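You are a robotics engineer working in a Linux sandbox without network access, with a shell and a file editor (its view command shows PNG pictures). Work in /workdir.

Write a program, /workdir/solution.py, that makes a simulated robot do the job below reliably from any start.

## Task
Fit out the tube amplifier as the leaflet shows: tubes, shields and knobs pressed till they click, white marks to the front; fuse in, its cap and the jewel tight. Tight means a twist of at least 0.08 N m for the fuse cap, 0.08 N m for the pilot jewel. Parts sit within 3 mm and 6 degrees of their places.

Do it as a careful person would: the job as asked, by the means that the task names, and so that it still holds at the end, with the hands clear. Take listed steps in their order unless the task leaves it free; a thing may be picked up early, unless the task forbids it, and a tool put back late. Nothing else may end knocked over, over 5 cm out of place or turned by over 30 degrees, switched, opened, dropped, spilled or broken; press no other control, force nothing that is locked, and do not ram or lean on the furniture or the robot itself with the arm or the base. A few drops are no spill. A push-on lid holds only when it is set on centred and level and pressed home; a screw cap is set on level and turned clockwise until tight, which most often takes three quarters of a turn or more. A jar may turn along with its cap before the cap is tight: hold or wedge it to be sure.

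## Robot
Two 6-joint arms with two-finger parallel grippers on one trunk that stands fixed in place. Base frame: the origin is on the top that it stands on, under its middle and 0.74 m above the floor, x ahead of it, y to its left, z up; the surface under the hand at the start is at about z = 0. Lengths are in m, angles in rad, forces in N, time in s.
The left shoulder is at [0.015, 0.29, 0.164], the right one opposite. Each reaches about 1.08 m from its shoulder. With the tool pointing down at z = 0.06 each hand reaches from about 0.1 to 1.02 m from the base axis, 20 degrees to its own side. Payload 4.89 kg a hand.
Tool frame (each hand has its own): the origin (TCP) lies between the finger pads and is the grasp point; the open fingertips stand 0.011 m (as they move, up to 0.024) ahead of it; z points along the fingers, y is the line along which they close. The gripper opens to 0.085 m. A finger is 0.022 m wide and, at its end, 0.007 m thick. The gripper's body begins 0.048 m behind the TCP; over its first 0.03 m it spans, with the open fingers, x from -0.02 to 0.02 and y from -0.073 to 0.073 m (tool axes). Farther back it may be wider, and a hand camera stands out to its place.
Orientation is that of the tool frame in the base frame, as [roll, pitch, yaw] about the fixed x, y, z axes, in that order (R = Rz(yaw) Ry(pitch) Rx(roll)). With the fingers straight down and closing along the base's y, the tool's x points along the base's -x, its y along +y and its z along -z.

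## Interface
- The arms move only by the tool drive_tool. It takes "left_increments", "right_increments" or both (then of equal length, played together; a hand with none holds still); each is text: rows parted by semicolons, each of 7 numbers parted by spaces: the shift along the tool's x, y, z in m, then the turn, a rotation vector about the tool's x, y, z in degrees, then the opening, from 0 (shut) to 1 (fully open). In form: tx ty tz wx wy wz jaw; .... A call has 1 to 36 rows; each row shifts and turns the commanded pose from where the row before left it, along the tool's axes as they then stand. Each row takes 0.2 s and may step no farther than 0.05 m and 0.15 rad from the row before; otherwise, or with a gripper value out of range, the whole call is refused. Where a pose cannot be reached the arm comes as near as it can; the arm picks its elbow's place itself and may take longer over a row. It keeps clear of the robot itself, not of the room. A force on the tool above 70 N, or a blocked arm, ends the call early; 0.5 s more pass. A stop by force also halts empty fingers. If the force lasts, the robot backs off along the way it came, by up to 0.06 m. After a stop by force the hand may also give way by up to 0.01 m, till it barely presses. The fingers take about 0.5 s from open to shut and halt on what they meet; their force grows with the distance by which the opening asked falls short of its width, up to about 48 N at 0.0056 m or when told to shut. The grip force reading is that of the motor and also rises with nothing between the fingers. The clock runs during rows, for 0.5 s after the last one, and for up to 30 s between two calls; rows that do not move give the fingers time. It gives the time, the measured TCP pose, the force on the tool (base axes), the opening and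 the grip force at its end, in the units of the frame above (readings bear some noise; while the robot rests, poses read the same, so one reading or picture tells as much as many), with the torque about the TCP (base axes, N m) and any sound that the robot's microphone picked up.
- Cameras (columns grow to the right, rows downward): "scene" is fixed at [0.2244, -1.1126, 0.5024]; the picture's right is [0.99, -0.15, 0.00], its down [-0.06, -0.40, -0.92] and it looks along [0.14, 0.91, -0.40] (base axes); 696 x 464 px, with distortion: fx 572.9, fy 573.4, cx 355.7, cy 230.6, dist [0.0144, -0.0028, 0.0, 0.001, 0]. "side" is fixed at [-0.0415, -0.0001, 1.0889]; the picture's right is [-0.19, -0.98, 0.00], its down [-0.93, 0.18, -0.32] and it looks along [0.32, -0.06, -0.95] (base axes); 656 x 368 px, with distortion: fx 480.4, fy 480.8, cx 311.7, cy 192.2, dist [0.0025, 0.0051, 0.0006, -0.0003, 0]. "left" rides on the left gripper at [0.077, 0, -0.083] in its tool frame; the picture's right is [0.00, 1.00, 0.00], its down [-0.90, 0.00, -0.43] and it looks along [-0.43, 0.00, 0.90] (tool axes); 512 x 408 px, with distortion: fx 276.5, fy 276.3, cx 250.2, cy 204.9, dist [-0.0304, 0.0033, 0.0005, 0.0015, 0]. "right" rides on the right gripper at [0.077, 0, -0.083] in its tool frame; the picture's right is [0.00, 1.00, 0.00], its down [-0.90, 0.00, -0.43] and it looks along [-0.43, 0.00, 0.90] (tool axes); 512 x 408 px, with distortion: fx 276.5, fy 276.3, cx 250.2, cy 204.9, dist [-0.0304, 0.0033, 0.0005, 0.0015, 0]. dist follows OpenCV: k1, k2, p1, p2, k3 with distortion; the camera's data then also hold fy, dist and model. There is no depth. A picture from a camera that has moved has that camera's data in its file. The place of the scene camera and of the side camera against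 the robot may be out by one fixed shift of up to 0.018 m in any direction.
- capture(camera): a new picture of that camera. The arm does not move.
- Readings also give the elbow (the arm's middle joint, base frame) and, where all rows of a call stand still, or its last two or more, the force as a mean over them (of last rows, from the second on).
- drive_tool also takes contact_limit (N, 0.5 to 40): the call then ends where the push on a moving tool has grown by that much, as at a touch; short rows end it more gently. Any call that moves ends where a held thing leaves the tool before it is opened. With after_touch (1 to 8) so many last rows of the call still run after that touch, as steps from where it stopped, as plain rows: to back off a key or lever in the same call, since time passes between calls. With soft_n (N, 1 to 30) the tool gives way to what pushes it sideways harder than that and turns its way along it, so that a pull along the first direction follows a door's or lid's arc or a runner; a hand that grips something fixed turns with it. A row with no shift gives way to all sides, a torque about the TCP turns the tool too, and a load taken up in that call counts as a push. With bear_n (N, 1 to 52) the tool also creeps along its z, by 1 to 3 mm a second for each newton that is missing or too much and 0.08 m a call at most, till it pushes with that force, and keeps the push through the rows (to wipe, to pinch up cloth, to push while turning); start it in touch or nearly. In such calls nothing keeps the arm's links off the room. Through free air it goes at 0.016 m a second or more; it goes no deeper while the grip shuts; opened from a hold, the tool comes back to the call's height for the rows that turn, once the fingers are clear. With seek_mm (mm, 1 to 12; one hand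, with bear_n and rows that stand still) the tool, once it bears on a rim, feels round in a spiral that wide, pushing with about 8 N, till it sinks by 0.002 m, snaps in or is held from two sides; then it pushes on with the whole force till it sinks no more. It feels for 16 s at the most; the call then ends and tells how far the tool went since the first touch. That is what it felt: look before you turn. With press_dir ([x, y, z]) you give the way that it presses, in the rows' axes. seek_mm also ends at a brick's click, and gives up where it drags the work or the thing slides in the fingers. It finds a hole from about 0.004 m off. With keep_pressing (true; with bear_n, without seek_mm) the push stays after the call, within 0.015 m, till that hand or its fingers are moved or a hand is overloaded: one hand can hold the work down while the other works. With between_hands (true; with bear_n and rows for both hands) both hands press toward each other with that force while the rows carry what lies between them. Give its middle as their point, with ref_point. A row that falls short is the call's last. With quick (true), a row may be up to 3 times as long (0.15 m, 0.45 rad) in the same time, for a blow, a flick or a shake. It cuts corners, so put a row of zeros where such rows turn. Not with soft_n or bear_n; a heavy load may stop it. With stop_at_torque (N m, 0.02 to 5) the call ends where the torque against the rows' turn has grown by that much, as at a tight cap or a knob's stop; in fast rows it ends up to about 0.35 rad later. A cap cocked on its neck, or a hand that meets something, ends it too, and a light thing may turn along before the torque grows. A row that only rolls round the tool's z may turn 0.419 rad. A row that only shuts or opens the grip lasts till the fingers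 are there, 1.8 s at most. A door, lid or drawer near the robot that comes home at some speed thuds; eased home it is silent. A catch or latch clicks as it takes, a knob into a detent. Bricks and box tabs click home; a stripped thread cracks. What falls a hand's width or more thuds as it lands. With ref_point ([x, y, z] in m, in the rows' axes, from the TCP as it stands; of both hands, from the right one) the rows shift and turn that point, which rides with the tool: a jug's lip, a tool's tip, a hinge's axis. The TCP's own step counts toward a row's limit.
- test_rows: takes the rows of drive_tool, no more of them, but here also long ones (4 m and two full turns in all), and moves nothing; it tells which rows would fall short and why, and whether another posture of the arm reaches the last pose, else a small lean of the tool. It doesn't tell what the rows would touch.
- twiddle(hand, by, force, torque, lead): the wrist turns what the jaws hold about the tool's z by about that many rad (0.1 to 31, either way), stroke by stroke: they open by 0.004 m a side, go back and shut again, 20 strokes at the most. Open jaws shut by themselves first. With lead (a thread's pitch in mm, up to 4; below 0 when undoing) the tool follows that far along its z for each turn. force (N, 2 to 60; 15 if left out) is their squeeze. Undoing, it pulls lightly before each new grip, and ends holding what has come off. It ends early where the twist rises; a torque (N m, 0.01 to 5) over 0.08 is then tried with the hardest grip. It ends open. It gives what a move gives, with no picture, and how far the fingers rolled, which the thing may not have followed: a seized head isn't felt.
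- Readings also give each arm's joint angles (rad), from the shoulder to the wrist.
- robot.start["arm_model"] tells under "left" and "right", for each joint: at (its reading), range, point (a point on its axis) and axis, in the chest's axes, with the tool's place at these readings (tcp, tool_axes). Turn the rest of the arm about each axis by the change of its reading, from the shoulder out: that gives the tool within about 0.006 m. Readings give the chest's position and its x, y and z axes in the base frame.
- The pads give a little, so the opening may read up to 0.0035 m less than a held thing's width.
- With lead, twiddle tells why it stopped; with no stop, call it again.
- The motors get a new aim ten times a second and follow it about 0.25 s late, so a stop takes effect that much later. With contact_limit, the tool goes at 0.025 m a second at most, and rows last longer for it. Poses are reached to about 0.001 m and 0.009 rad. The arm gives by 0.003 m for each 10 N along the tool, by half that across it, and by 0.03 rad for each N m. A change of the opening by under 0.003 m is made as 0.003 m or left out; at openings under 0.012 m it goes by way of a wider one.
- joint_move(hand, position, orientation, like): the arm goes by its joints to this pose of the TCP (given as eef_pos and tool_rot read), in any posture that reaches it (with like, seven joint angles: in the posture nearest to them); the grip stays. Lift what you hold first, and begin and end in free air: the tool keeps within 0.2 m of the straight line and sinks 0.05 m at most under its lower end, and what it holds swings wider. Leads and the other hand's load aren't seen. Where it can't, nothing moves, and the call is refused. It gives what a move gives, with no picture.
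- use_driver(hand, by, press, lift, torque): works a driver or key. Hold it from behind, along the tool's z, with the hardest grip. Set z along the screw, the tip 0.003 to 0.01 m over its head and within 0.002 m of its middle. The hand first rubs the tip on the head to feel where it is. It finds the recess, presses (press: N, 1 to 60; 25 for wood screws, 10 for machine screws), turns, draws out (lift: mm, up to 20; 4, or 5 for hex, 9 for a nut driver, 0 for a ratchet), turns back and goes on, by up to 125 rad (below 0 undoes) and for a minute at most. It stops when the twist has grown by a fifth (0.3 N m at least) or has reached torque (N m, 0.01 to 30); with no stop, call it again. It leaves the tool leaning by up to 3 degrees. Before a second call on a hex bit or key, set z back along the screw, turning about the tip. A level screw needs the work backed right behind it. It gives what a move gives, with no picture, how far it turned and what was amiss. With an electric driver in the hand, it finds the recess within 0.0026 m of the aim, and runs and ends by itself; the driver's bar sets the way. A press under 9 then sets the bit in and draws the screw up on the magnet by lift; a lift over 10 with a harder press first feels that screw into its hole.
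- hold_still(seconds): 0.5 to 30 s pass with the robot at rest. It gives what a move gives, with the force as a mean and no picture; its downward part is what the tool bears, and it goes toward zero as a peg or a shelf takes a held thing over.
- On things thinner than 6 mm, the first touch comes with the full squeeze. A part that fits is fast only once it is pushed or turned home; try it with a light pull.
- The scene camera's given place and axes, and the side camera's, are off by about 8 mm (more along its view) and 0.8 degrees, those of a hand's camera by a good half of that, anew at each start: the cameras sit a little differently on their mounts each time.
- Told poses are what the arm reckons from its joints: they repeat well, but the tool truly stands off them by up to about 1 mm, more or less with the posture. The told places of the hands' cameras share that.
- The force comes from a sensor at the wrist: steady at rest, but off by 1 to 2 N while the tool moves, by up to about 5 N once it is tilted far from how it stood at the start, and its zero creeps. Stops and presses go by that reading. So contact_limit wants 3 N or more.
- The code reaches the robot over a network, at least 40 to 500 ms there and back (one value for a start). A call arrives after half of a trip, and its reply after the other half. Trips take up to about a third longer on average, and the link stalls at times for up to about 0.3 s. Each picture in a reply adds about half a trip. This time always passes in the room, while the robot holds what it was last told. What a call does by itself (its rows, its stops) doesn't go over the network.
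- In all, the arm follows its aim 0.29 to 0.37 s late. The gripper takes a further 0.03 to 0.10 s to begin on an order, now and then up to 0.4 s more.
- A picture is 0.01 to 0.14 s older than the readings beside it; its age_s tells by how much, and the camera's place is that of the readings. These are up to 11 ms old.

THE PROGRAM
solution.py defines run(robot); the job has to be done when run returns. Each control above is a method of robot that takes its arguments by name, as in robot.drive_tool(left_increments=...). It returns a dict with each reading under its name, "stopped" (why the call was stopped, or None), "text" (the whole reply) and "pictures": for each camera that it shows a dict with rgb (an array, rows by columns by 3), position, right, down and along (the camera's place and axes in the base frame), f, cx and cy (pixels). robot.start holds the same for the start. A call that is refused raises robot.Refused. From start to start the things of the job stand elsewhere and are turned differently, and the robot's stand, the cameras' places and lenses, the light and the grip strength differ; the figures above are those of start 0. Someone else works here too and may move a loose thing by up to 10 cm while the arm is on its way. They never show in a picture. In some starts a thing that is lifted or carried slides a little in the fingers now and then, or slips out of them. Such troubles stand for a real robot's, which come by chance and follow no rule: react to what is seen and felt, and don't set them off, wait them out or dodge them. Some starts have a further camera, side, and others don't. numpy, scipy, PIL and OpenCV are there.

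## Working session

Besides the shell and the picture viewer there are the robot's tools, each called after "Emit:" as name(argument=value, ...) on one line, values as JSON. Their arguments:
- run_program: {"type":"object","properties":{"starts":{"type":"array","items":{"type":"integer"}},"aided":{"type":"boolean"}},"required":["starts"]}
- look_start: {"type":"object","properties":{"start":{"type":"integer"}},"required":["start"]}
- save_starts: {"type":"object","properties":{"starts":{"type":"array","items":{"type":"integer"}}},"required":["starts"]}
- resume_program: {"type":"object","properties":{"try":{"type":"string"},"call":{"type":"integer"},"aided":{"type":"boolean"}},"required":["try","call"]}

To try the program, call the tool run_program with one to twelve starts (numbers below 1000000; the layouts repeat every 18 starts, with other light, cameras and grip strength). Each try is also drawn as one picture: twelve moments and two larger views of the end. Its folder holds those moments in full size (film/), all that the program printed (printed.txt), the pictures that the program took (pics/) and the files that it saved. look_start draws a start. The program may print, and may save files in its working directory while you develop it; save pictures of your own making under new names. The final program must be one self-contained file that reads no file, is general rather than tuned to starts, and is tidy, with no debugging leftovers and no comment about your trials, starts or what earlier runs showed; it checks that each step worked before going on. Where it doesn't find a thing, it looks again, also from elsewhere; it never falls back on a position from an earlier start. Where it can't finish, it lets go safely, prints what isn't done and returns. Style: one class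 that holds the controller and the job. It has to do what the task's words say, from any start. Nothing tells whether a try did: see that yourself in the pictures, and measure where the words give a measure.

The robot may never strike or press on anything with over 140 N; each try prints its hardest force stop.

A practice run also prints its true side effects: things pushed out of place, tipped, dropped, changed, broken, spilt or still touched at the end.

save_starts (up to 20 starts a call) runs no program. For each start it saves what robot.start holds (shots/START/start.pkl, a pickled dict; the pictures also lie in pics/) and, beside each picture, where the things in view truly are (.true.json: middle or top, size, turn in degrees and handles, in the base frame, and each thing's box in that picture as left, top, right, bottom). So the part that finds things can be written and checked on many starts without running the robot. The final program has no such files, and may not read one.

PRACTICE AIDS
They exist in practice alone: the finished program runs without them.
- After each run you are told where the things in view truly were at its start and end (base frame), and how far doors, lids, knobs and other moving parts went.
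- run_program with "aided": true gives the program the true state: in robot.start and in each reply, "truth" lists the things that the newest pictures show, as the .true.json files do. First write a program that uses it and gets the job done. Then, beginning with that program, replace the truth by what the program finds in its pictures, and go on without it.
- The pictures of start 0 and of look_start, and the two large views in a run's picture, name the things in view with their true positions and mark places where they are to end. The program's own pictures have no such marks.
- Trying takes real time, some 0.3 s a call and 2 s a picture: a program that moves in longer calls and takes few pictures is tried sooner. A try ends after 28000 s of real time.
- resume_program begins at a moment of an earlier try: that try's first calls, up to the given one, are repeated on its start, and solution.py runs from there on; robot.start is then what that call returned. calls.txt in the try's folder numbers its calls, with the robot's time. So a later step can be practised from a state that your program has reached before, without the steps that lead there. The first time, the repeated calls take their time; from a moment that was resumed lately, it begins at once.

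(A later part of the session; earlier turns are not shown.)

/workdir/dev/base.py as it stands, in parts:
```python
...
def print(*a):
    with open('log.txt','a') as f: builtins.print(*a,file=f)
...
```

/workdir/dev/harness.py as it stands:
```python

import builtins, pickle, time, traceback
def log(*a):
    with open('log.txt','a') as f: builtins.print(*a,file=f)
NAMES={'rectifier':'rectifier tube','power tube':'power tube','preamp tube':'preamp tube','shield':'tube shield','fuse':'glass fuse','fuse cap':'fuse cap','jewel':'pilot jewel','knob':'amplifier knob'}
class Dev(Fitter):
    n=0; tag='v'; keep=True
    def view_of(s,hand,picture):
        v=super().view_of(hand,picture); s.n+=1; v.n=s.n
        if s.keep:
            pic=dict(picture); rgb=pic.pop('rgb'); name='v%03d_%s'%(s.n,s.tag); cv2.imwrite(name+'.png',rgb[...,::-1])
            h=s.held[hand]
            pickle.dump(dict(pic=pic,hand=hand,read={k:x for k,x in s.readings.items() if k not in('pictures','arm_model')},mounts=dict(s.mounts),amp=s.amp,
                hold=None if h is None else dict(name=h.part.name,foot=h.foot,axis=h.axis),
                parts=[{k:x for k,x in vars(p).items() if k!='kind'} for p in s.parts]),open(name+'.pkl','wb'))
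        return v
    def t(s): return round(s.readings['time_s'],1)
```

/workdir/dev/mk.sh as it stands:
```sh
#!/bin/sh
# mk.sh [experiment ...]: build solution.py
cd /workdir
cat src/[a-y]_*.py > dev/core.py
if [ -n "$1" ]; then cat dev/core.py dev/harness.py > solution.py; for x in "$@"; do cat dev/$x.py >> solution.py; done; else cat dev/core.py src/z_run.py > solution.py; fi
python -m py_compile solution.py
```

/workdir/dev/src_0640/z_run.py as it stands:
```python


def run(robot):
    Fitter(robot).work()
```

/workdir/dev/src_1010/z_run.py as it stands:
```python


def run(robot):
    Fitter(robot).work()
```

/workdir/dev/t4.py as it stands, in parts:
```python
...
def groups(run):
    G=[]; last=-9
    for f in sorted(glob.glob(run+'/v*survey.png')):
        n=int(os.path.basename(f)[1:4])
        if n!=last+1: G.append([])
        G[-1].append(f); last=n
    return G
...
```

Emit:
run_program(starts=[153,154,155,156,157,158,159,162,163,164], aided=true)

```text
start 153: the program ran to its end; ended at 1694 s after 1057 calls; force stops 0; side effects: none; picture: runs/042_start153/film.png
truly, at the start (base frame, m): rectifier tube middle [0.26, 0.305, 0.052], turned -40.0 degrees; power tube middle [0.39, 0.305, 0.06], turned -150.0 degrees; power tube middle [0.325, 0.305, 0.06], turned -65.0 degrees; preamp tube middle [0.39, 0.235, 0.04], turned -90.0 degrees; tube shield middle [0.425, -0.225, 0.04], turned -90.0 degrees; preamp tube middle [0.325, 0.235, 0.04], turned -90.0 degrees; tube shield middle [0.359, -0.225, 0.04], turned -90.0 degrees; preamp tube middle [0.26, 0.235, 0.04], turned -90.0 degrees; tube shield middle [0.301, -0.232, 0.027], turned -42.0 degrees; fuse cap middle [0.414, -0.265, 0.025], turned -179.0 degrees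; pilot jewel middle [0.377, -0.394, 0.011], turned 31.0 degrees; amplifier knob middle [0.225, -0.225, 0.022], turned -55.0 degrees; amplifier knob middle [0.31, -0.3, 0.022], turned -140.0 degrees; amplifier knob middle [0.249, -0.3, 0.022], turned -20.0 degrees; amplifier knob middle [0.188, -0.3, 0.022], turned -110.0 degrees; amplifier leaflet middle [0.585, -0.39, 0.133], turned -90.0 degrees
truly, at the end (base frame, m): glass fuse middle [0.302, 0.133, 0.09], turned -89.0 degrees; rectifier tube middle [0.366, 0.057, 0.105], turned -90.0 degrees; power tube middle [0.366, -0.055, 0.113], turned -90.0 degrees; power tube middle [0.366, 0.001, 0.113], turned -89.0 degrees; preamp tube middle [0.308, -0.055, 0.096], turned -122.0 degrees; tube shield middle [0.308, 0.057, 0.102], turned -88.0 degrees; preamp tube middle [0.308, 0.001, 0.096], turned -78.0 degrees; tube shield middle [0.308, 0.001, 0.102], turned -135.0 degrees; preamp tube middle [0.308, 0.057, 0.096], turned -90.0 degrees; tube shield middle [0.308, -0.055, 0.102], turned 108.0 degrees; fuse cap middle [0.302, 0.133, 0.098], turned -179.0 degrees; pilot jewel middle [0.302, -0.131, 0.08], turned 20.0 degrees; amplifier knob middle [0.25, -0.03, 0.079], turned -89.0 degrees; amplifier knob middle [0.25, -0.092, 0.079], turned -89.0 degrees; amplifier knob middle [0.25, 0.032, 0.079], turned -89.0 degrees; amplifier knob middle [0.25, 0.094, 0.079], turned -91.0 degrees
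Looking again, since it was dropped.
Looking again, since it was dropped.
Looking again, since it was dropped.

start 154: the program ran to its end; ended at 4116 s after 2232 calls; force stops 0; side effects: none; picture: runs/042_start154/film.png
truly, at the start (base frame, m): glass fuse middle [0.195, 0.285, 0.028], turned -90.0 degrees; rectifier tube middle [0.26, 0.355, 0.052], turned -40.0 degrees; power tube middle [0.39, 0.355, 0.06], turned -150.0 degrees; power tube middle [0.325, 0.355, 0.06], turned -65.0 degrees; preamp tube middle [0.39, 0.285, 0.04], turned -90.0 degrees; tube shield middle [0.425, -0.175, 0.04], turned -90.0 degrees; preamp tube middle [0.325, 0.285, 0.04], turned -90.0 degrees; tube shield middle [0.359, -0.175, 0.04], turned -90.0 degrees; preamp tube middle [0.26, 0.285, 0.04], turned -90.0 degrees; tube shield middle [0.293, -0.175, 0.04], turned -90.0 degrees; fuse cap middle [0.422, -0.325, 0.01], turned -4.0 degrees; pilot jewel middle [0.414, -0.228, 0.023], turned -72.0 degrees; amplifier knob middle [0.21, -0.166, 0.022], turned 95.0 degrees; amplifier knob middle [0.326, -0.241, 0.022], turned 68.0 degrees; amplifier knob middle [0.249, -0.25, 0.022], turned -20.0 degrees; amplifier knob middle [0.188, -0.25, 0.022], turned -110.0 degrees
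truly, at the end (base frame, m): glass fuse middle [0.303, 0.183, 0.09], turned -75.0 degrees; rectifier tube middle [0.367, 0.107, 0.105], turned -91.0 degrees; power tube middle [0.367, -0.005, 0.113], turned -89.0 degrees; power tube middle [0.367, 0.051, 0.113], turned -92.0 degrees; preamp tube middle [0.309, -0.005, 0.096], turned -121.0 degrees; tube shield middle [0.309, 0.107, 0.102], turned -90.0 degrees; preamp tube middle [0.309, 0.051, 0.096], turned -78.0 degrees; tube shield middle [0.309, 0.051, 0.102], turned -135.0 degrees; preamp tube middle [0.309, 0.107, 0.096], turned -99.0 degrees; tube shield middle [0.354, -0.16, 0.04], turned 20.0 degrees; fuse cap middle [0.303, 0.183, 0.098], turned 128.0 degrees; pilot jewel middle [0.303, -0.081, 0.08], turned -72.0 degrees; amplifier knob middle [0.251, 0.144, 0.079], turned -90.0 degrees; amplifier knob middle [0.251, -0.042, 0.079], turned -91.0 degrees; amplifier knob middle [0.362, -0.262, 0.023], turned 158.0 degrees; amplifier knob middle [0.251, 0.02, 0.079], turned -90.0 degrees
Looking again, since it was dropped.
Looking again, since no shield was found.
Looking again, since no shield was found.
Looking again, since no shield was found.
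Looking again, since no shield was found.
Looking again, since no shield was found.
Looking again, since it was dropped.
Looking again, since it was dropped.
Looking again, since the fingers missed the knob.
Looking again, since the fingers missed the knob.
Looking again, since the fingers missed the knob.
Looking again, since the fingers missed the knob.

start 155: the program ran to its end; ended at 2184 s after 1164 calls; force stops 0; side effects: none; picture: runs/042_start155/film.png
truly, at the start (base frame, m): glass fuse middle [0.195, 0.235, 0.028], turned -90.0 degrees; rectifier tube middle [0.26, 0.305, 0.052], turned -40.0 degrees; power tube middle [0.39, 0.305, 0.06], turned -150.0 degrees; power tube middle [0.325, 0.305, 0.06], turned -65.0 degrees; preamp tube middle [0.39, 0.235, 0.04], turned -90.0 degrees; tube shield middle [0.425, -0.225, 0.04], turned -90.0 degrees; preamp tube middle [0.325, 0.235, 0.04], turned -90.0 degrees; tube shield middle [0.359, -0.225, 0.04], turned -90.0 degrees; preamp tube middle [0.26, 0.235, 0.04], turned -90.0 degrees; tube shield middle [0.293, -0.225, 0.04], turned -90.0 degrees; fuse cap middle [0.453, -0.338, 0.025], turned 100.0 degrees; pilot jewel middle [0.399, -0.415, 0.01], turned -5.0 degrees; amplifier knob middle [0.24, -0.22, 0.022], turned 13.0 degrees; amplifier knob middle [0.31, -0.3, 0.022], turned -140.0 degrees; amplifier knob middle [0.249, -0.3, 0.022], turned -20.0 degrees; amplifier knob middle [0.188, -0.3, 0.022], turned -110.0 degrees
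truly, at the end (base frame, m): glass fuse middle [0.303, 0.131, 0.09], turned -90.0 degrees; rectifier tube middle [0.367, 0.055, 0.105], turned -90.0 degrees; power tube middle [0.367, -0.057, 0.113], turned -90.0 degrees; power tube middle [0.367, -0.001, 0.113], turned -90.0 degrees; preamp tube middle [0.309, -0.057, 0.096], turned -122.0 degrees; tube shield middle [0.309, 0.055, 0.102], turned -90.0 degrees; preamp tube middle [0.309, -0.001, 0.096], turned -75.0 degrees; tube shield middle [0.309, -0.001, 0.102], turned -134.0 degrees; preamp tube middle [0.309, 0.055, 0.096], turned -90.0 degrees; tube shield middle [0.309, -0.057, 0.102], turned -90.0 degrees; fuse cap middle [0.303, 0.131, 0.098], turned 107.0 degrees; pilot jewel middle [0.303, -0.133, 0.08], turned 57.0 degrees; amplifier knob middle [0.251, 0.092, 0.079], turned -89.0 degrees; amplifier knob middle [0.251, -0.032, 0.079], turned -91.0 degrees; amplifier knob middle [0.251, -0.094, 0.079], turned -92.0 degrees; amplifier knob middle [0.251, 0.03, 0.079], turned -92.0 degrees
Looking again, since it was dropped.
Looking again, since it was dropped.
Looking again, since it was dropped.

start 156: the program ran to its end; ended at 2342 s after 1545 calls; force stops 0; side effects: none; picture: runs/042_start156/film.png
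truly, at the start (base frame, m): rectifier tube middle [0.31, 0.405, 0.052], turned -40.0 degrees; power tube middle [0.44, 0.405, 0.06], turned -150.0 degrees; power tube middle [0.375, 0.405, 0.06], turned -65.0 degrees; preamp tube middle [0.44, 0.335, 0.04], turned -90.0 degrees; tube shield middle [0.492, -0.144, 0.027], turned 73.0 degrees; preamp tube middle [0.375, 0.335, 0.04], turned -90.0 degrees; tube shield middle [0.409, -0.125, 0.04], turned -90.0 degrees; preamp tube middle [0.31, 0.335, 0.04], turned -90.0 degrees; tube shield middle [0.343, -0.125, 0.04], turned -90.0 degrees; fuse cap middle [0.512, -0.233, 0.025], turned 124.0 degrees; pilot jewel middle [0.44, -0.306, 0.01], turned 168.0 degrees; amplifier knob middle [0.275, -0.125, 0.022], turned -55.0 degrees; amplifier knob middle [0.374, -0.191, 0.022], turned -111.0 degrees; amplifier knob middle [0.299, -0.2, 0.022], turned -20.0 degrees; amplifier knob middle [0.238, -0.2, 0.022], turned -110.0 degrees; amplifier leaflet middle [0.635, -0.29, 0.133], turned -90.0 degrees
truly, at the end (base frame, m): glass fuse middle [0.353, 0.233, 0.09], turned -90.0 degrees; rectifier tube middle [0.417, 0.156, 0.105], turned -91.0 degrees; power tube middle [0.416, 0.044, 0.113], turned -90.0 degrees; power tube middle [0.416, 0.1, 0.113], turned -89.0 degrees; preamp tube middle [0.358, 0.044, 0.096], turned -123.0 degrees; tube shield middle [0.359, 0.156, 0.102], turned 12.0 degrees; preamp tube middle [0.358, 0.1, 0.096], turned -76.0 degrees; tube shield middle [0.358, 0.1, 0.102], turned -135.0 degrees; preamp tube middle [0.359, 0.156, 0.096], turned -90.0 degrees; tube shield middle [0.358, 0.044, 0.102], turned -90.0 degrees; fuse cap middle [0.353, 0.232, 0.098], turned 121.0 degrees; pilot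 jewel middle [0.352, -0.032, 0.08], turned 38.0 degrees; amplifier knob middle [0.314, 0.039, 0.076], turned 38.0 degrees; amplifier knob middle [0.3, 0.069, 0.079], turned -88.0 degrees; amplifier knob middle [0.301, 0.131, 0.079], turned -89.0 degrees; amplifier knob middle [0.301, 0.193, 0.079], turned -88.0 degrees
Looking again, since it was dropped.
Looking again, since the fingers missed the jewel.
Looking again, since it was dropped.
Looking again, since it was dropped.
Looking again, since the fingers missed the knob.
Looking again, since no knob was found.
Looking again, since no knob was found.
Looking again, since no knob was found.

start 157: the program ran to its end; ended at 1583 s after 1040 calls; force stops 0; side effects: none; picture: runs/042_start157/film.png
truly, at the start (base frame, m): rectifier tube middle [0.26, 0.205, 0.052], turned -40.0 degrees; power tube middle [0.39, 0.205, 0.06], turned -150.0 degrees; power tube middle [0.325, 0.205, 0.06], turned -65.0 degrees; tube shield middle [0.425, -0.325, 0.04], turned -90.0 degrees; preamp tube middle [0.325, 0.135, 0.04], turned -90.0 degrees; tube shield middle [0.37, -0.342, 0.027], turned -66.0 degrees; preamp tube middle [0.26, 0.135, 0.04], turned -90.0 degrees; tube shield middle [0.293, -0.325, 0.04], turned -90.0 degrees; fuse cap middle [0.332, -0.479, 0.01], turned 174.0 degrees; pilot jewel middle [0.465, -0.384, 0.023], turned 93.0 degrees; amplifier knob middle [0.244, -0.339, 0.022], turned -59.0 degrees; amplifier knob middle [0.31, -0.4, 0.022], turned -140.0 degrees; amplifier knob middle [0.249, -0.4, 0.022], turned -20.0 degrees; amplifier knob middle [0.188, -0.4, 0.022], turned -110.0 degrees; amplifier leaflet middle [0.585, -0.49, 0.133], turned -90.0 degrees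; tube amplifier chassis middle [0.31, -0.1, 0.07], turned -90.0 degrees
truly, at the end (base frame, m): glass fuse middle [0.303, 0.032, 0.09], turned -65.0 degrees; rectifier tube middle [0.366, -0.043, 0.105], turned -89.0 degrees; power tube middle [0.366, -0.155, 0.113], turned -90.0 degrees; power tube middle [0.366, -0.099, 0.113], turned -89.0 degrees; preamp tube middle [0.308, -0.155, 0.096], turned -120.0 degrees; tube shield middle [0.308, -0.043, 0.102], turned -89.0 degrees; preamp tube middle [0.308, -0.099, 0.096], turned -75.0 degrees; tube shield middle [0.308, -0.099, 0.102], turned 164.0 degrees; preamp tube middle [0.308, -0.043, 0.096], turned -90.0 degrees; tube shield middle [0.308, -0.155, 0.102], turned -89.0 degrees; fuse cap middle [0.302, 0.033, 0.098], turned -107.0 degrees; pilot jewel middle [0.302, -0.231, 0.08], turned -173.0 degrees; amplifier knob middle [0.25, -0.192, 0.079], turned -90.0 degrees; amplifier knob middle [0.25, -0.13, 0.079], turned -91.0 degrees; amplifier knob middle [0.25, -0.068, 0.079], turned -90.0 degrees; amplifier knob middle [0.25, -0.006, 0.079], turned -89.0 degrees
Looking again, since the fingers missed the jewel.
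Looking again, since it was dropped.
Looking again, since it was dropped.
Looking again, since it was dropped.

start 158: the program ran to its end; ended at 1474 s after 972 calls; force stops 0; side effects: none; picture: runs/042_start158/film.png
truly, at the start (base frame, m): rectifier tube middle [0.26, 0.305, 0.052], turned -40.0 degrees; power tube middle [0.39, 0.305, 0.06], turned -150.0 degrees; power tube middle [0.325, 0.305, 0.06], turned -65.0 degrees; preamp tube middle [0.39, 0.235, 0.04], turned -90.0 degrees; tube shield middle [0.425, -0.225, 0.04], turned -90.0 degrees; preamp tube middle [0.325, 0.235, 0.04], turned -90.0 degrees; tube shield middle [0.359, -0.225, 0.04], turned -90.0 degrees; preamp tube middle [0.26, 0.235, 0.04], turned -90.0 degrees; tube shield middle [0.287, -0.238, 0.027], turned -85.0 degrees; fuse cap middle [0.367, -0.3, 0.025], turned -90.0 degrees; pilot jewel middle [0.381, -0.344, 0.023], turned 37.0 degrees; amplifier knob middle [0.225, -0.225, 0.022], turned -55.0 degrees; amplifier knob middle [0.31, -0.3, 0.022], turned -140.0 degrees; amplifier knob middle [0.249, -0.3, 0.022], turned -20.0 degrees; amplifier knob middle [0.188, -0.3, 0.022], turned -110.0 degrees; amplifier leaflet middle [0.585, -0.39, 0.133], turned -90.0 degrees
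truly, at the end (base frame, m): glass fuse middle [0.303, 0.133, 0.09], turned -90.0 degrees; rectifier tube middle [0.367, 0.056, 0.105], turned -90.0 degrees; power tube middle [0.367, -0.056, 0.113], turned -90.0 degrees; power tube middle [0.367, 0.0, 0.113], turned -92.0 degrees; preamp tube middle [0.309, -0.056, 0.096], turned -120.0 degrees; tube shield middle [0.309, 0.056, 0.102], turned -90.0 degrees; preamp tube middle [0.309, 0.0, 0.096], turned -76.0 degrees; tube shield middle [0.309, 0.0, 0.102], turned -19.0 degrees; preamp tube middle [0.309, 0.056, 0.096], turned -90.0 degrees; tube shield middle [0.309, -0.056, 0.102], turned -133.0 degrees; fuse cap middle [0.303, 0.132, 0.098], turned -61.0 degrees; pilot jewel middle [0.303, -0.132, 0.08], turned 18.0 degrees; amplifier knob middle [0.251, 0.031, 0.079], turned -90.0 degrees; amplifier knob middle [0.251, -0.093, 0.079], turned -90.0 degrees; amplifier knob middle [0.251, -0.031, 0.079], turned -90.0 degrees; amplifier knob middle [0.251, 0.093, 0.079], turned -88.0 degrees
Looking again, since it was dropped.
Looking again, since it was dropped.
Looking again, since it was dropped.

start 159: the program ran to its end; ended at 1942 s after 1171 calls; force stops 0; side effects: none; picture: runs/042_start159/film.png
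truly, at the start (base frame, m): rectifier tube middle [0.31, 0.405, 0.052], turned -40.0 degrees; power tube middle [0.44, 0.405, 0.06], turned -150.0 degrees; power tube middle [0.375, 0.405, 0.06], turned -65.0 degrees; preamp tube middle [0.44, 0.335, 0.04], turned -90.0 degrees; tube shield middle [0.475, -0.125, 0.04], turned -90.0 degrees; preamp tube middle [0.375, 0.335, 0.04], turned -90.0 degrees; tube shield middle [0.412, -0.138, 0.027], turned -86.0 degrees; preamp tube middle [0.31, 0.335, 0.04], turned -90.0 degrees; tube shield middle [0.329, -0.136, 0.027], turned 89.0 degrees; fuse cap middle [0.437, -0.228, 0.025], turned -67.0 degrees; pilot jewel middle [0.388, -0.296, 0.01], turned 80.0 degrees; amplifier knob middle [0.275, -0.125, 0.022], turned -55.0 degrees; amplifier knob middle [0.36, -0.2, 0.022], turned -140.0 degrees; amplifier knob middle [0.299, -0.2, 0.022], turned -20.0 degrees; amplifier knob middle [0.238, -0.2, 0.022], turned -110.0 degrees; amplifier leaflet middle [0.635, -0.29, 0.133], turned -90.0 degrees
truly, at the end (base frame, m): glass fuse middle [0.352, 0.233, 0.09], turned -90.0 degrees; rectifier tube middle [0.416, 0.157, 0.105], turned -91.0 degrees; power tube middle [0.416, 0.045, 0.113], turned -90.0 degrees; power tube middle [0.416, 0.101, 0.113], turned -90.0 degrees; preamp tube middle [0.358, 0.045, 0.096], turned -122.0 degrees; tube shield middle [0.358, 0.157, 0.102], turned -90.0 degrees; preamp tube middle [0.358, 0.101, 0.096], turned -76.0 degrees; tube shield middle [0.358, 0.101, 0.102], turned 102.0 degrees; preamp tube middle [0.358, 0.157, 0.096], turned -93.0 degrees; tube shield middle [0.358, 0.045, 0.102], turned -48.0 degrees; fuse cap middle [0.454, 0.052, 0.079], turned -69.0 degrees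; pilot jewel middle [0.352, -0.031, 0.08], turned 37.0 degrees; amplifier knob middle [0.275, -0.125, 0.022], turned -55.0 degrees; amplifier knob middle [0.36, -0.2, 0.022], turned -140.0 degrees; amplifier knob middle [0.299, -0.2, 0.022], turned -20.0 degrees; amplifier knob middle [0.467, -0.318, 0.011], turned 152.0 degrees
Looking again, since the fuse cap is no longer where it was seen.
Looking again, since it was dropped.
Looking again, since the fingers missed the fuse cap.
Looking again, since the mark of the knob was not found.
Looking again, since the mark of the knob was not found.
Looking again, since there is no way to take the knob.
Looking again, since the mark of the knob was not found.
Looking again, since the mark of the knob was not found.
Looking again, since the mark of the knob was not found.

start 162: the program ran to its end; ended at 2057 s after 1360 calls; force stops 0; side effects: none; picture: runs/042_start162/film.png
truly, at the start (base frame, m): rectifier tube middle [0.31, 0.205, 0.052], turned -40.0 degrees; power tube middle [0.44, 0.205, 0.06], turned -150.0 degrees; power tube middle [0.375, 0.205, 0.06], turned -65.0 degrees; preamp tube middle [0.44, 0.135, 0.04], turned -90.0 degrees; tube shield middle [0.475, -0.325, 0.04], turned -90.0 degrees; preamp tube middle [0.375, 0.135, 0.04], turned -90.0 degrees; tube shield middle [0.409, -0.325, 0.04], turned -90.0 degrees; preamp tube middle [0.31, 0.135, 0.04], turned -90.0 degrees; tube shield middle [0.354, -0.316, 0.027], turned 53.0 degrees; fuse cap middle [0.415, -0.43, 0.025], turned -93.0 degrees; pilot jewel middle [0.503, -0.369, 0.023], turned -120.0 degrees; amplifier knob middle [0.275, -0.325, 0.022], turned -55.0 degrees; amplifier knob middle [0.36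, -0.4, 0.022], turned -140.0 degrees; amplifier knob middle [0.299, -0.4, 0.022], turned -20.0 degrees; amplifier knob middle [0.238, -0.4, 0.022], turned -110.0 degrees; amplifier leaflet middle [0.635, -0.49, 0.133], turned -90.0 degrees
truly, at the end (base frame, m): glass fuse middle [0.353, 0.031, 0.09], turned -90.0 degrees; rectifier tube middle [0.417, -0.045, 0.105], turned -90.0 degrees; power tube middle [0.417, -0.157, 0.113], turned -91.0 degrees; power tube middle [0.417, -0.101, 0.113], turned -90.0 degrees; preamp tube middle [0.359, -0.157, 0.096], turned -121.0 degrees; tube shield middle [0.359, -0.045, 0.102], turned -88.0 degrees; preamp tube middle [0.359, -0.101, 0.096], turned -76.0 degrees; tube shield middle [0.359, -0.101, 0.102], turned -135.0 degrees; preamp tube middle [0.359, -0.045, 0.096], turned -90.0 degrees; tube shield middle [0.359, -0.157, 0.102], turned -47.0 degrees; fuse cap middle [0.353, 0.031, 0.098], turned -95.0 degrees; pilot jewel middle [0.353, -0.233, 0.08], turned -109.0 degrees; amplifier knob middle [0.301, -0.07, 0.079], turned -92.0 degrees; amplifier knob middle [0.301, -0.194, 0.079], turned -92.0 degrees; amplifier knob middle [0.301, -0.132, 0.079], turned -92.0 degrees; amplifier knob middle [0.301, -0.008, 0.079], turned -90.0 degrees
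Looking again, since it was dropped.
Looking again, since it was dropped.
Looking again, since it was dropped.

start 163: the program ran to its end; ended at 2734 s after 1577 calls; force stops 0; side effects: none; picture: runs/042_start163/film.png
truly, at the start (base frame, m): rectifier tube middle [0.26, 0.305, 0.052], turned -40.0 degrees; power tube middle [0.39, 0.305, 0.06], turned -150.0 degrees; power tube middle [0.325, 0.305, 0.06], turned -65.0 degrees; preamp tube middle [0.39, 0.235, 0.04], turned -90.0 degrees; tube shield middle [0.422, -0.24, 0.027], turned -42.0 degrees; preamp tube middle [0.325, 0.235, 0.04], turned -90.0 degrees; tube shield middle [0.359, -0.225, 0.04], turned -90.0 degrees; preamp tube middle [0.26, 0.235, 0.04], turned -90.0 degrees; tube shield middle [0.293, -0.225, 0.04], turned -90.0 degrees; fuse cap middle [0.453, -0.371, 0.01], turned 4.0 degrees; pilot jewel middle [0.374, -0.346, 0.023], turned -44.0 degrees; amplifier knob middle [0.224, -0.243, 0.022], turned -95.0 degrees; amplifier knob middle [0.325, -0.291, 0.022], turned -146.0 degrees; amplifier knob middle [0.249, -0.3, 0.022], turned -20.0 degrees; amplifier knob middle [0.188, -0.3, 0.022], turned -110.0 degrees; amplifier leaflet middle [0.585, -0.39, 0.133], turned -90.0 degrees
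truly, at the end (base frame, m): glass fuse middle [0.303, 0.131, 0.09], turned -106.0 degrees; rectifier tube middle [0.367, 0.055, 0.105], turned -90.0 degrees; power tube middle [0.367, -0.057, 0.113], turned -89.0 degrees; power tube middle [0.367, -0.001, 0.113], turned -90.0 degrees; preamp tube middle [0.309, -0.057, 0.096], turned -120.0 degrees; tube shield middle [0.309, 0.055, 0.102], turned 162.0 degrees; preamp tube middle [0.309, -0.001, 0.096], turned -76.0 degrees; tube shield middle [0.309, -0.001, 0.102], turned -135.0 degrees; preamp tube middle [0.309, 0.055, 0.096], turned -90.0 degrees; tube shield middle [0.309, -0.057, 0.102], turned -90.0 degrees; fuse cap middle [0.303, 0.131, 0.098], turned 34.0 degrees; pilot jewel middle [0.303, -0.133, 0.08], turned -31.0 degrees; amplifier knob middle [0.251, 0.092, 0.079], turned -89.0 degrees; amplifier knob middle [0.251, 0.03, 0.079], turned -89.0 degrees; amplifier knob middle [0.251, -0.032, 0.079], turned -90.0 degrees; amplifier knob middle [0.254, -0.291, 0.022], turned 156.0 degrees
Looking again, since the fingers missed the shield.
Looking again, since it was dropped.
Looking again, since it was dropped.
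Looking again, since it was dropped.
Looking again, since no knob was found.
Looking again, since no knob was found.
Looking again, since no knob was found.
Looking again, since no knob was found.

start 164: the program ran to its end; ended at 2235 s after 1368 calls; force stops 0; side effects: none; picture: runs/042_start164/film.png
truly, at the start (base frame, m): rectifier tube middle [0.26, 0.255, 0.052], turned -40.0 degrees; power tube middle [0.39, 0.255, 0.06], turned -150.0 degrees; power tube middle [0.325, 0.255, 0.06], turned -65.0 degrees; preamp tube middle [0.39, 0.185, 0.04], turned -90.0 degrees; tube shield middle [0.424, -0.292, 0.027], turned 104.0 degrees; preamp tube middle [0.325, 0.185, 0.04], turned -90.0 degrees; tube shield middle [0.359, -0.275, 0.04], turned -90.0 degrees; preamp tube middle [0.26, 0.185, 0.04], turned -90.0 degrees; tube shield middle [0.293, -0.275, 0.04], turned -90.0 degrees; fuse cap middle [0.41, -0.38, 0.025], turned -124.0 degrees; pilot jewel middle [0.457, -0.344, 0.023], turned -69.0 degrees; amplifier knob middle [0.225, -0.275, 0.022], turned -55.0 degrees; amplifier knob middle [0.324, -0.368, 0.022], turned -68.0 degrees; amplifier knob middle [0.249, -0.35, 0.022], turned -20.0 degrees; amplifier knob middle [0.188, -0.35, 0.022], turned -110.0 degrees; amplifier leaflet middle [0.585, -0.44, 0.133], turned -90.0 degrees
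truly, at the end (base frame, m): glass fuse middle [0.301, 0.083, 0.09], turned -16.0 degrees; rectifier tube middle [0.365, 0.007, 0.105], turned -91.0 degrees; power tube middle [0.366, -0.105, 0.113], turned -88.0 degrees; power tube middle [0.366, -0.049, 0.113], turned -89.0 degrees; preamp tube middle [0.308, -0.105, 0.096], turned -124.0 degrees; tube shield middle [0.307, 0.007, 0.102], turned -33.0 degrees; preamp tube middle [0.308, -0.049, 0.096], turned -78.0 degrees; tube shield middle [0.308, -0.049, 0.102], turned -135.0 degrees; preamp tube middle [0.307, 0.007, 0.096], turned -89.0 degrees; tube shield middle [0.308, -0.105, 0.102], turned -91.0 degrees; fuse cap middle [0.301, 0.083, 0.098], turned -122.0 degrees; pilot jewel middle [0.302, -0.181, 0.08], turned -84.0 degrees; amplifier knob middle [0.225, -0.275, 0.022], turned -55.0 degrees; amplifier knob middle [0.324, -0.368, 0.022], turned -68.0 degrees; amplifier knob middle [0.249, -0.35, 0.022], turned -20.0 degrees; amplifier knob middle [0.391, -0.131, 0.076], turned -138.0 degrees
Looking again, since it was dropped.
Looking again, since it was dropped.
Looking again, since there is no way to take the knob.
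Looking again, since there is no way to take the knob.
Looking again, since there is no way to take the knob.
Looking again, since there is no way to take the knob.
Looking again, since there is no way to take the knob.
```

```bash
cd /workdir
n=$(grep -n "dropped fuse cap" runs/042_start159/log.txt | head -1 | cut -d: -f1); sed -n "$n,+62p" runs/042_start159/log.txt | cut -c1-160 | grep -v "^       \(jewel\)" | head -64
```

```text
 819.8 #531 !! dropped fuse cap at [ 94. -48. 210.]
 819.8 #531 TROUBLE RuntimeError('it was dropped') ['  File "solution.py", line 435, in travel', '    ~~~~~~~~~^^^^^^^^^^^^^', "    s.L('!! dropped',s.held[h].p
 860.1 #555 survey right amp [0.3598 0.0991 0.2789]
       knob foot[ 298.6 -198.8   12. ] ax[0. 0. 1.] mark None sc 0.77
       knob foot[ 359.8 -198.2   12. ] ax[0. 0. 1.] mark None sc 0.76
       knob foot[ 274.7 -123.    12. ] ax[0. 0. 1.] mark None sc 0.75
       fuse cap foot[ 241.2 -199.3   12. ] ax[0. 0. 1.] mark None sc 0.58
       knob foot[456.7  56.1  66. ] ax[0. 0. 1.] mark None sc 0.69
       truth [('e cap', [94, -48, 79], 0), ('jewel', [28, -395, 10], 90)]
 860.1 #555 FIT fuse cap foot[ 241.2 -199.3   12. ] ax[0. 0. 1.] mark None sc 0.58 (-0.008, 0.132)
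 888.4 #567    end v79 -0.09 cos 0.77
 888.4 #567    end v80 0.01 cos -0.71
 888.4 #567  examined fuse cap foot[ 234.4 -188.3   22.5] ax[ 0.31 -0.95 -0.  ] mark None sc 0.54 | truth d[-215.7 -251.2  -56.5] mark -159 T0
 888.4 #570  plan fuse cap (-0.008, 0.132) [ 241.1 -208.9   41.1] y108 t-20 upright cpu 0.6 calls 3
 892.0 #573    seen fuse cap foot[ 234.4 -189.5   22.5] ax[ 0.31 -0.95 -0.  ] mark None sc 0.64 | truth d[-215.7 -252.4  -56.5] mark -159 T0
 903.9 #580  picked True open 0.0196 foot [-13.6   0.   25.2]
 903.9 #581  set down [ 442.1 -203.1   33.3] y-90 t70
 916.2 #585    feel True [-1.7 -0.1 11.4] F [ 1.7 -2.5 -1.8]
 943.6 #600    end v84 -0.10 cos 0.77
 943.6 #600    end v85 0.14 cos -0.50
 943.6 #600  examined fuse cap foot[ 448.2 -185.8   22.5] ax[-0.98  0.21  0.  ] mark None sc 0.53 | truth d[ -18.1 -234.2  -56.5] mark -159 T0
 943.6 #602  plan fuse cap (-0.008, 0.132) [ 420.8 -180.    39.4] y168 t45 upright cpu 0.6 calls 2
 947.6 #605    seen fuse cap foot[ 447.  -189.    22.5] ax[-0.98  0.17  0.  ] mark None sc 0.54 | truth d[ -19.3 -237.8  -56.5] mark -159 T0
 959.9 #612  picked True open 0.0196 foot [ 7.9  0.  33.2]
 959.9 #613  set down [ 452.5 -311.2   29.2] y-30 t-45
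 970.8 #616    feel True [-0.7  0.2  8. ] F [-2.5 -0.6  1.7]
 999.4 #631    end v89 -0.03 cos 0.60
 999.4 #631    end v90 -0.10 cos -0.71
 999.4 #631  examined fuse cap foot[ 476.4 -310.7   10.5] ax[-0.77 -0.64 -0.  ] mark None sc 0.58 | truth d[  12.8 -369.8  -68.5] mark -159 T0
 999.4 #633  plan fuse cap (-0.008, 0.132) [ 459.8 -324.7   29.1] y40 t-20 upright cpu 0.6 calls 2
1002.7 #636    seen fuse cap foot[ 478.4 -310.5   10.5] ax[-0.79 -0.62  0.  ] mark None sc 0.65 | truth d[  14.6 -369.2  -68.5] mark -159 T0
1011.2 #641    feel True [-2.9 -1.1  7.6] F [ 0.  -0.2 -1.3]
1013.7 #642 TROUBLE RuntimeError('the fingers missed the fuse cap') ["    r=super().pick(h,p,g); s.L(' picked',r,'open',s.opening(h),'foot',(s.held[h].foot*1000
1103.4 #704 TROUBLE GAVE UP fuse cap a pose is out of reach
1105.4 #706 FIT jewel foot[ 399.6 -297.2   10.5] ax[-0.99  0.14  0.  ] mark None sc 0.77 (-0.008, -0.132)
1115.6 #712  examined jewel foot[ 399.5 -296.8   10.5] ax[-0.98  0.17  0.  ] mark None sc 0.78 | truth d[0.7 1.1 0.5] mark -10 T90
1115.6 #715  plan jewel (-0.008, -0.132) [ 378.7 -293.1   29.1] y-10 t-20 upright cpu 0.6 calls 3
1122.9 #718    seen jewel foot[ 399.3 -297.6   10.5] ax[-0.97  0.24  0.  ] mark None sc 0.77 | truth d[0.7 1.1 0.5] mark -10 T90
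1134.7 #725  picked True open 0.0218 foot [-15.6  -0.   23.2]
1134.7 #727  set down [ 428.1 -164.5   34.6] y-90 t70
1143.6 #730    feel True [-1.   0.8  6.5] F [ 1.5 -2.9 -1.4]
1158.2 #739  examined jewel foot[ 426.8 -145.7   12. ] ax[0. 0. 1.] mark None sc 0.90 | truth d[0.8 1.3 0. ] mark -52 T0
1158.2 #741  plan jewel (-0.008, -0.132) [ 426.8 -145.7   40.3] y0 t0 home cpu 0.3 calls 2
1164.2 #744    seen jewel foot[ 426.8 -145.7   12. ] ax[0. 0. 1.] mark None sc 0.90 | truth d[0.8 1.3 0. ] mark -52 T0
1176.7 #751  picked True open 0.0207 foot [-0.2 -0.  28.2]
1176.7 #752  insert [352.1 -32.9  99.2] y0 t-0
1180.3 #755    amp moved [1.4 1.7] -0.5 extra views 0
1185.0 #757    feel True [-0.1  0.5  7.2] F [-0.4 -0.5  0.5]
1190.2 #758     {'bear_n': 8, 'seek_mm': 4} [352.6 -31.8 100.5] y0.5 F [-0.5  0.7  0.9] Tz 0.02  or is held from two sides; the commanded pose is now the measur
1192.0 #759     {'bear_n': 4, 'stop_at_torque': 0.2} [352.6 -31.7 100.4] y-24.4 F [-1.9 -1.4  6.1] Tz 0.04  
1375.9 #856     {'bear_n': 4, 'stop_at_torque': 0.2} [352.7 -30.9  97.6] y-11.8 F [ 0.  -0.1  0.1] Tz -0.15 e grew by the amount asked; the commanded pose is no
1382.1 #860    tighten True strokes 25 zero 0.0 Tz 0.41 turn 3.0
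1385.2 #862 DONE jewel
1385.2 #862 FIT knob foot[456.7  56.1  66. ] ax[0. 0. 1.] mark None sc 0.69 (-0.06, -0.093)
1389.9 #866    mark v117 exam 18.2/0.00 | truth d[181.7 177.1  53.5] mark -145 T0
1393.9 #869    mark v118 exam -97.5/0.00 | truth d[178.1 175.1  53.5] mark -145 T0
1399.6 #872    mark v119 exam 109.1/0.01 | truth d[179.3 179.9  53.5] mark -145 T0
1404.4 #875    mark v120 exam -67.4/0.00 | truth d[177.7 175.1  53.5] mark -145 T0
1415.1 #879    mark v121 exam -61.5/0.01 | truth d[175.7 172.7  53.5] mark -145 T0
1423.7 #882    mark v122 exam 152.4/0.02 | truth d[175.7 177.5  53.5] mark -145 T0
1423.7 #882  examined knob foot[456.7  56.1  66. ] ax[0. 0. 1.] mark None sc 0.78 | truth d[181.7 181.1  53.5] mark -145 T0
1423.7 #882 TROUBLE RuntimeError('the mark of the knob was not found') ['         ~~~~~~~~~~~~~~~^^^^^', '    self.find_mark(hand, part)', '  File "solution.py"
```

```bash
cd /workdir; for r in 163 154 156; do echo == $r; grep -E "dropped .* at|  truth \[|GAVE" runs/042_start$r/log.txt | cut -c1-170 | uniq | head -9; done; cd dev; cat > p.py <<'EOF'
from t4 import *
for r in (154,156,159,163):
    print(r,[(os.path.basename(g[0])[1:4],len(g)) for g in groups('../runs/042_start%d'%r)])
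EOF
sh mk.sh; python p.py
```

```text
== 163
       truth [('hield', [119, -232, 27], 90), ('e cap', [143, -370, 10], 89)]
1108.2 #661 !! dropped jewel at [  80. -341.  124.]
       truth []
1389.8 #824 !! dropped knob at [ -73. -253.  127.]
       truth [(' knob', [-49, -282, 23], 171)]
1624.7 #949 !! dropped knob at [  64. -237.  127.]
       truth [(' knob', [-56, -290, 22], 180)]
       truth [(' knob', [-57, -289, 22], 180)]
2690.6 #1569 TROUBLE GAVE UP knob no knob was found
== 154
 484.9 #309 !! dropped shield at [  -3. -155.  219.]
       truth [('hield', [17, -236, 40], 180), ('e cap', [112, -375, 10], 89)]
       truth [('hield', [16, -236, 40], 180), ('e cap', [111, -375, 10], 89)]
1805.5 #1008 TROUBLE GAVE UP shield no shield was found
2409.9 #1327 !! dropped knob at [ -21. -265.  129.]
       truth [('hield', [17, -236, 40], 180)]
2623.6 #1439 !! dropped knob at [   2. -244.  125.]
       truth [('hield', [19, -234, 40], 180), (' knob', [-29, -222, 22], 180)]
       truth [('hield', [24, -230, 40], 180), (' knob', [-29, -222, 22], 180)]
== 156
 719.7 #525 !! dropped fuse cap at [ 152. -332.  128.]
       truth [('jewel', [79, -405, 10], 90)]
       truth [('jewel', [84, -441, 10], 90)]
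1326.0 #892 !! dropped knob at [-60. -87. 158.]
       truth [(' knob', [-49, -57, 76], 180)]
1498.2 #998 !! dropped knob at [  12. -236.  163.]
       truth [(' knob', [-49, -57, 76], 180)]
       truth [(' knob', [-47, -62, 76], 180)]
2316.7 #1540 TROUBLE GAVE UP knob no knob was found
154 [('006', 3), ('041', 3), ('045', 29), ('083', 145), ('245', 29), ('276', 29), ('307', 29), ('340', 29), ('389', 29), ('422', 29)]
156 [('006', 3), ('041', 3), ('067', 3), ('077', 3), ('095', 27), ('124', 27), ('160', 27), ('190', 81)]
159 [('006', 3), ('038', 3), ('064', 3), ('070', 7), ('092', 18), ('123', 3), ('132', 3), ('137', 27), ('170', 7), ('184', 7), ('197', 7)]
163 [('006', 3), ('038', 3), ('042', 3), ('082', 3), ('091', 30), ('125', 30), ('172', 120)]
```

```bash
cd /workdir; ls; ls dev src; wc -l src/*.py solution.py; cat dev/mk.sh
```

```text
__pycache__
dev
pics
runs
shots
solution.py
src
start0
tabl.py
dev:
a.py
ba.py
base.py
core.py
cr2.py
crops.py
e1.py
e10.py
e11.py
e12.py
e13.py
e14.py
e2.py
e3.py
e4.py
e5.py
e6.py
e7.py
e8.py
e9.py
ed.py
final_038.py
final_040.py
harness.py
lg.sh
mc.py
meas.py
meas2.py
mk.sh
mkset.py
mont.py
mp.py
off.py
ov.py
p.py
pj.py
recal.py
rs.py
sets
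sm.sh
src_0640
src_1010
sub.txt
sv.py
sweep.py
t1.py
t10.py
t11.py
t12.py
t2.py
t3.py
t4.py
t5.py
t6.py
t7.py
t8.py
t9.py
tp.py
vis.py
vw.py
x1.py
x2.py
x3.py
x4.py
x5.py
x6.py
x7.py
x8.py

src:
a_head.py
b_motion.py
c_space.py
d_amp.py
e_parts.py
f_survey.py
g_plan.py
h_handle.py
i_job.py
z_run.py
   248 src/a_head.py
   213 src/b_motion.py
    83 src/c_space.py
   219 src/d_amp.py
   329 src/e_parts.py
   183 src/f_survey.py
   159 src/g_plan.py
   268 src/h_handle.py
   106 src/i_job.py
     4 src/z_run.py
  1812 solution.py
  3624 total
#!/bin/sh
# mk.sh [experiment ...]: build solution.py
cd /workdir
cat src/[a-y]_*.py > dev/core.py
if [ -n "$1" ]; then cat dev/core.py dev/harness.py > solution.py; for x in "$@"; do cat dev/$x.py >> solution.py; done; else cat dev/core.py src/z_run.py > solution.py; fi
python -m py_compile solution.py
```

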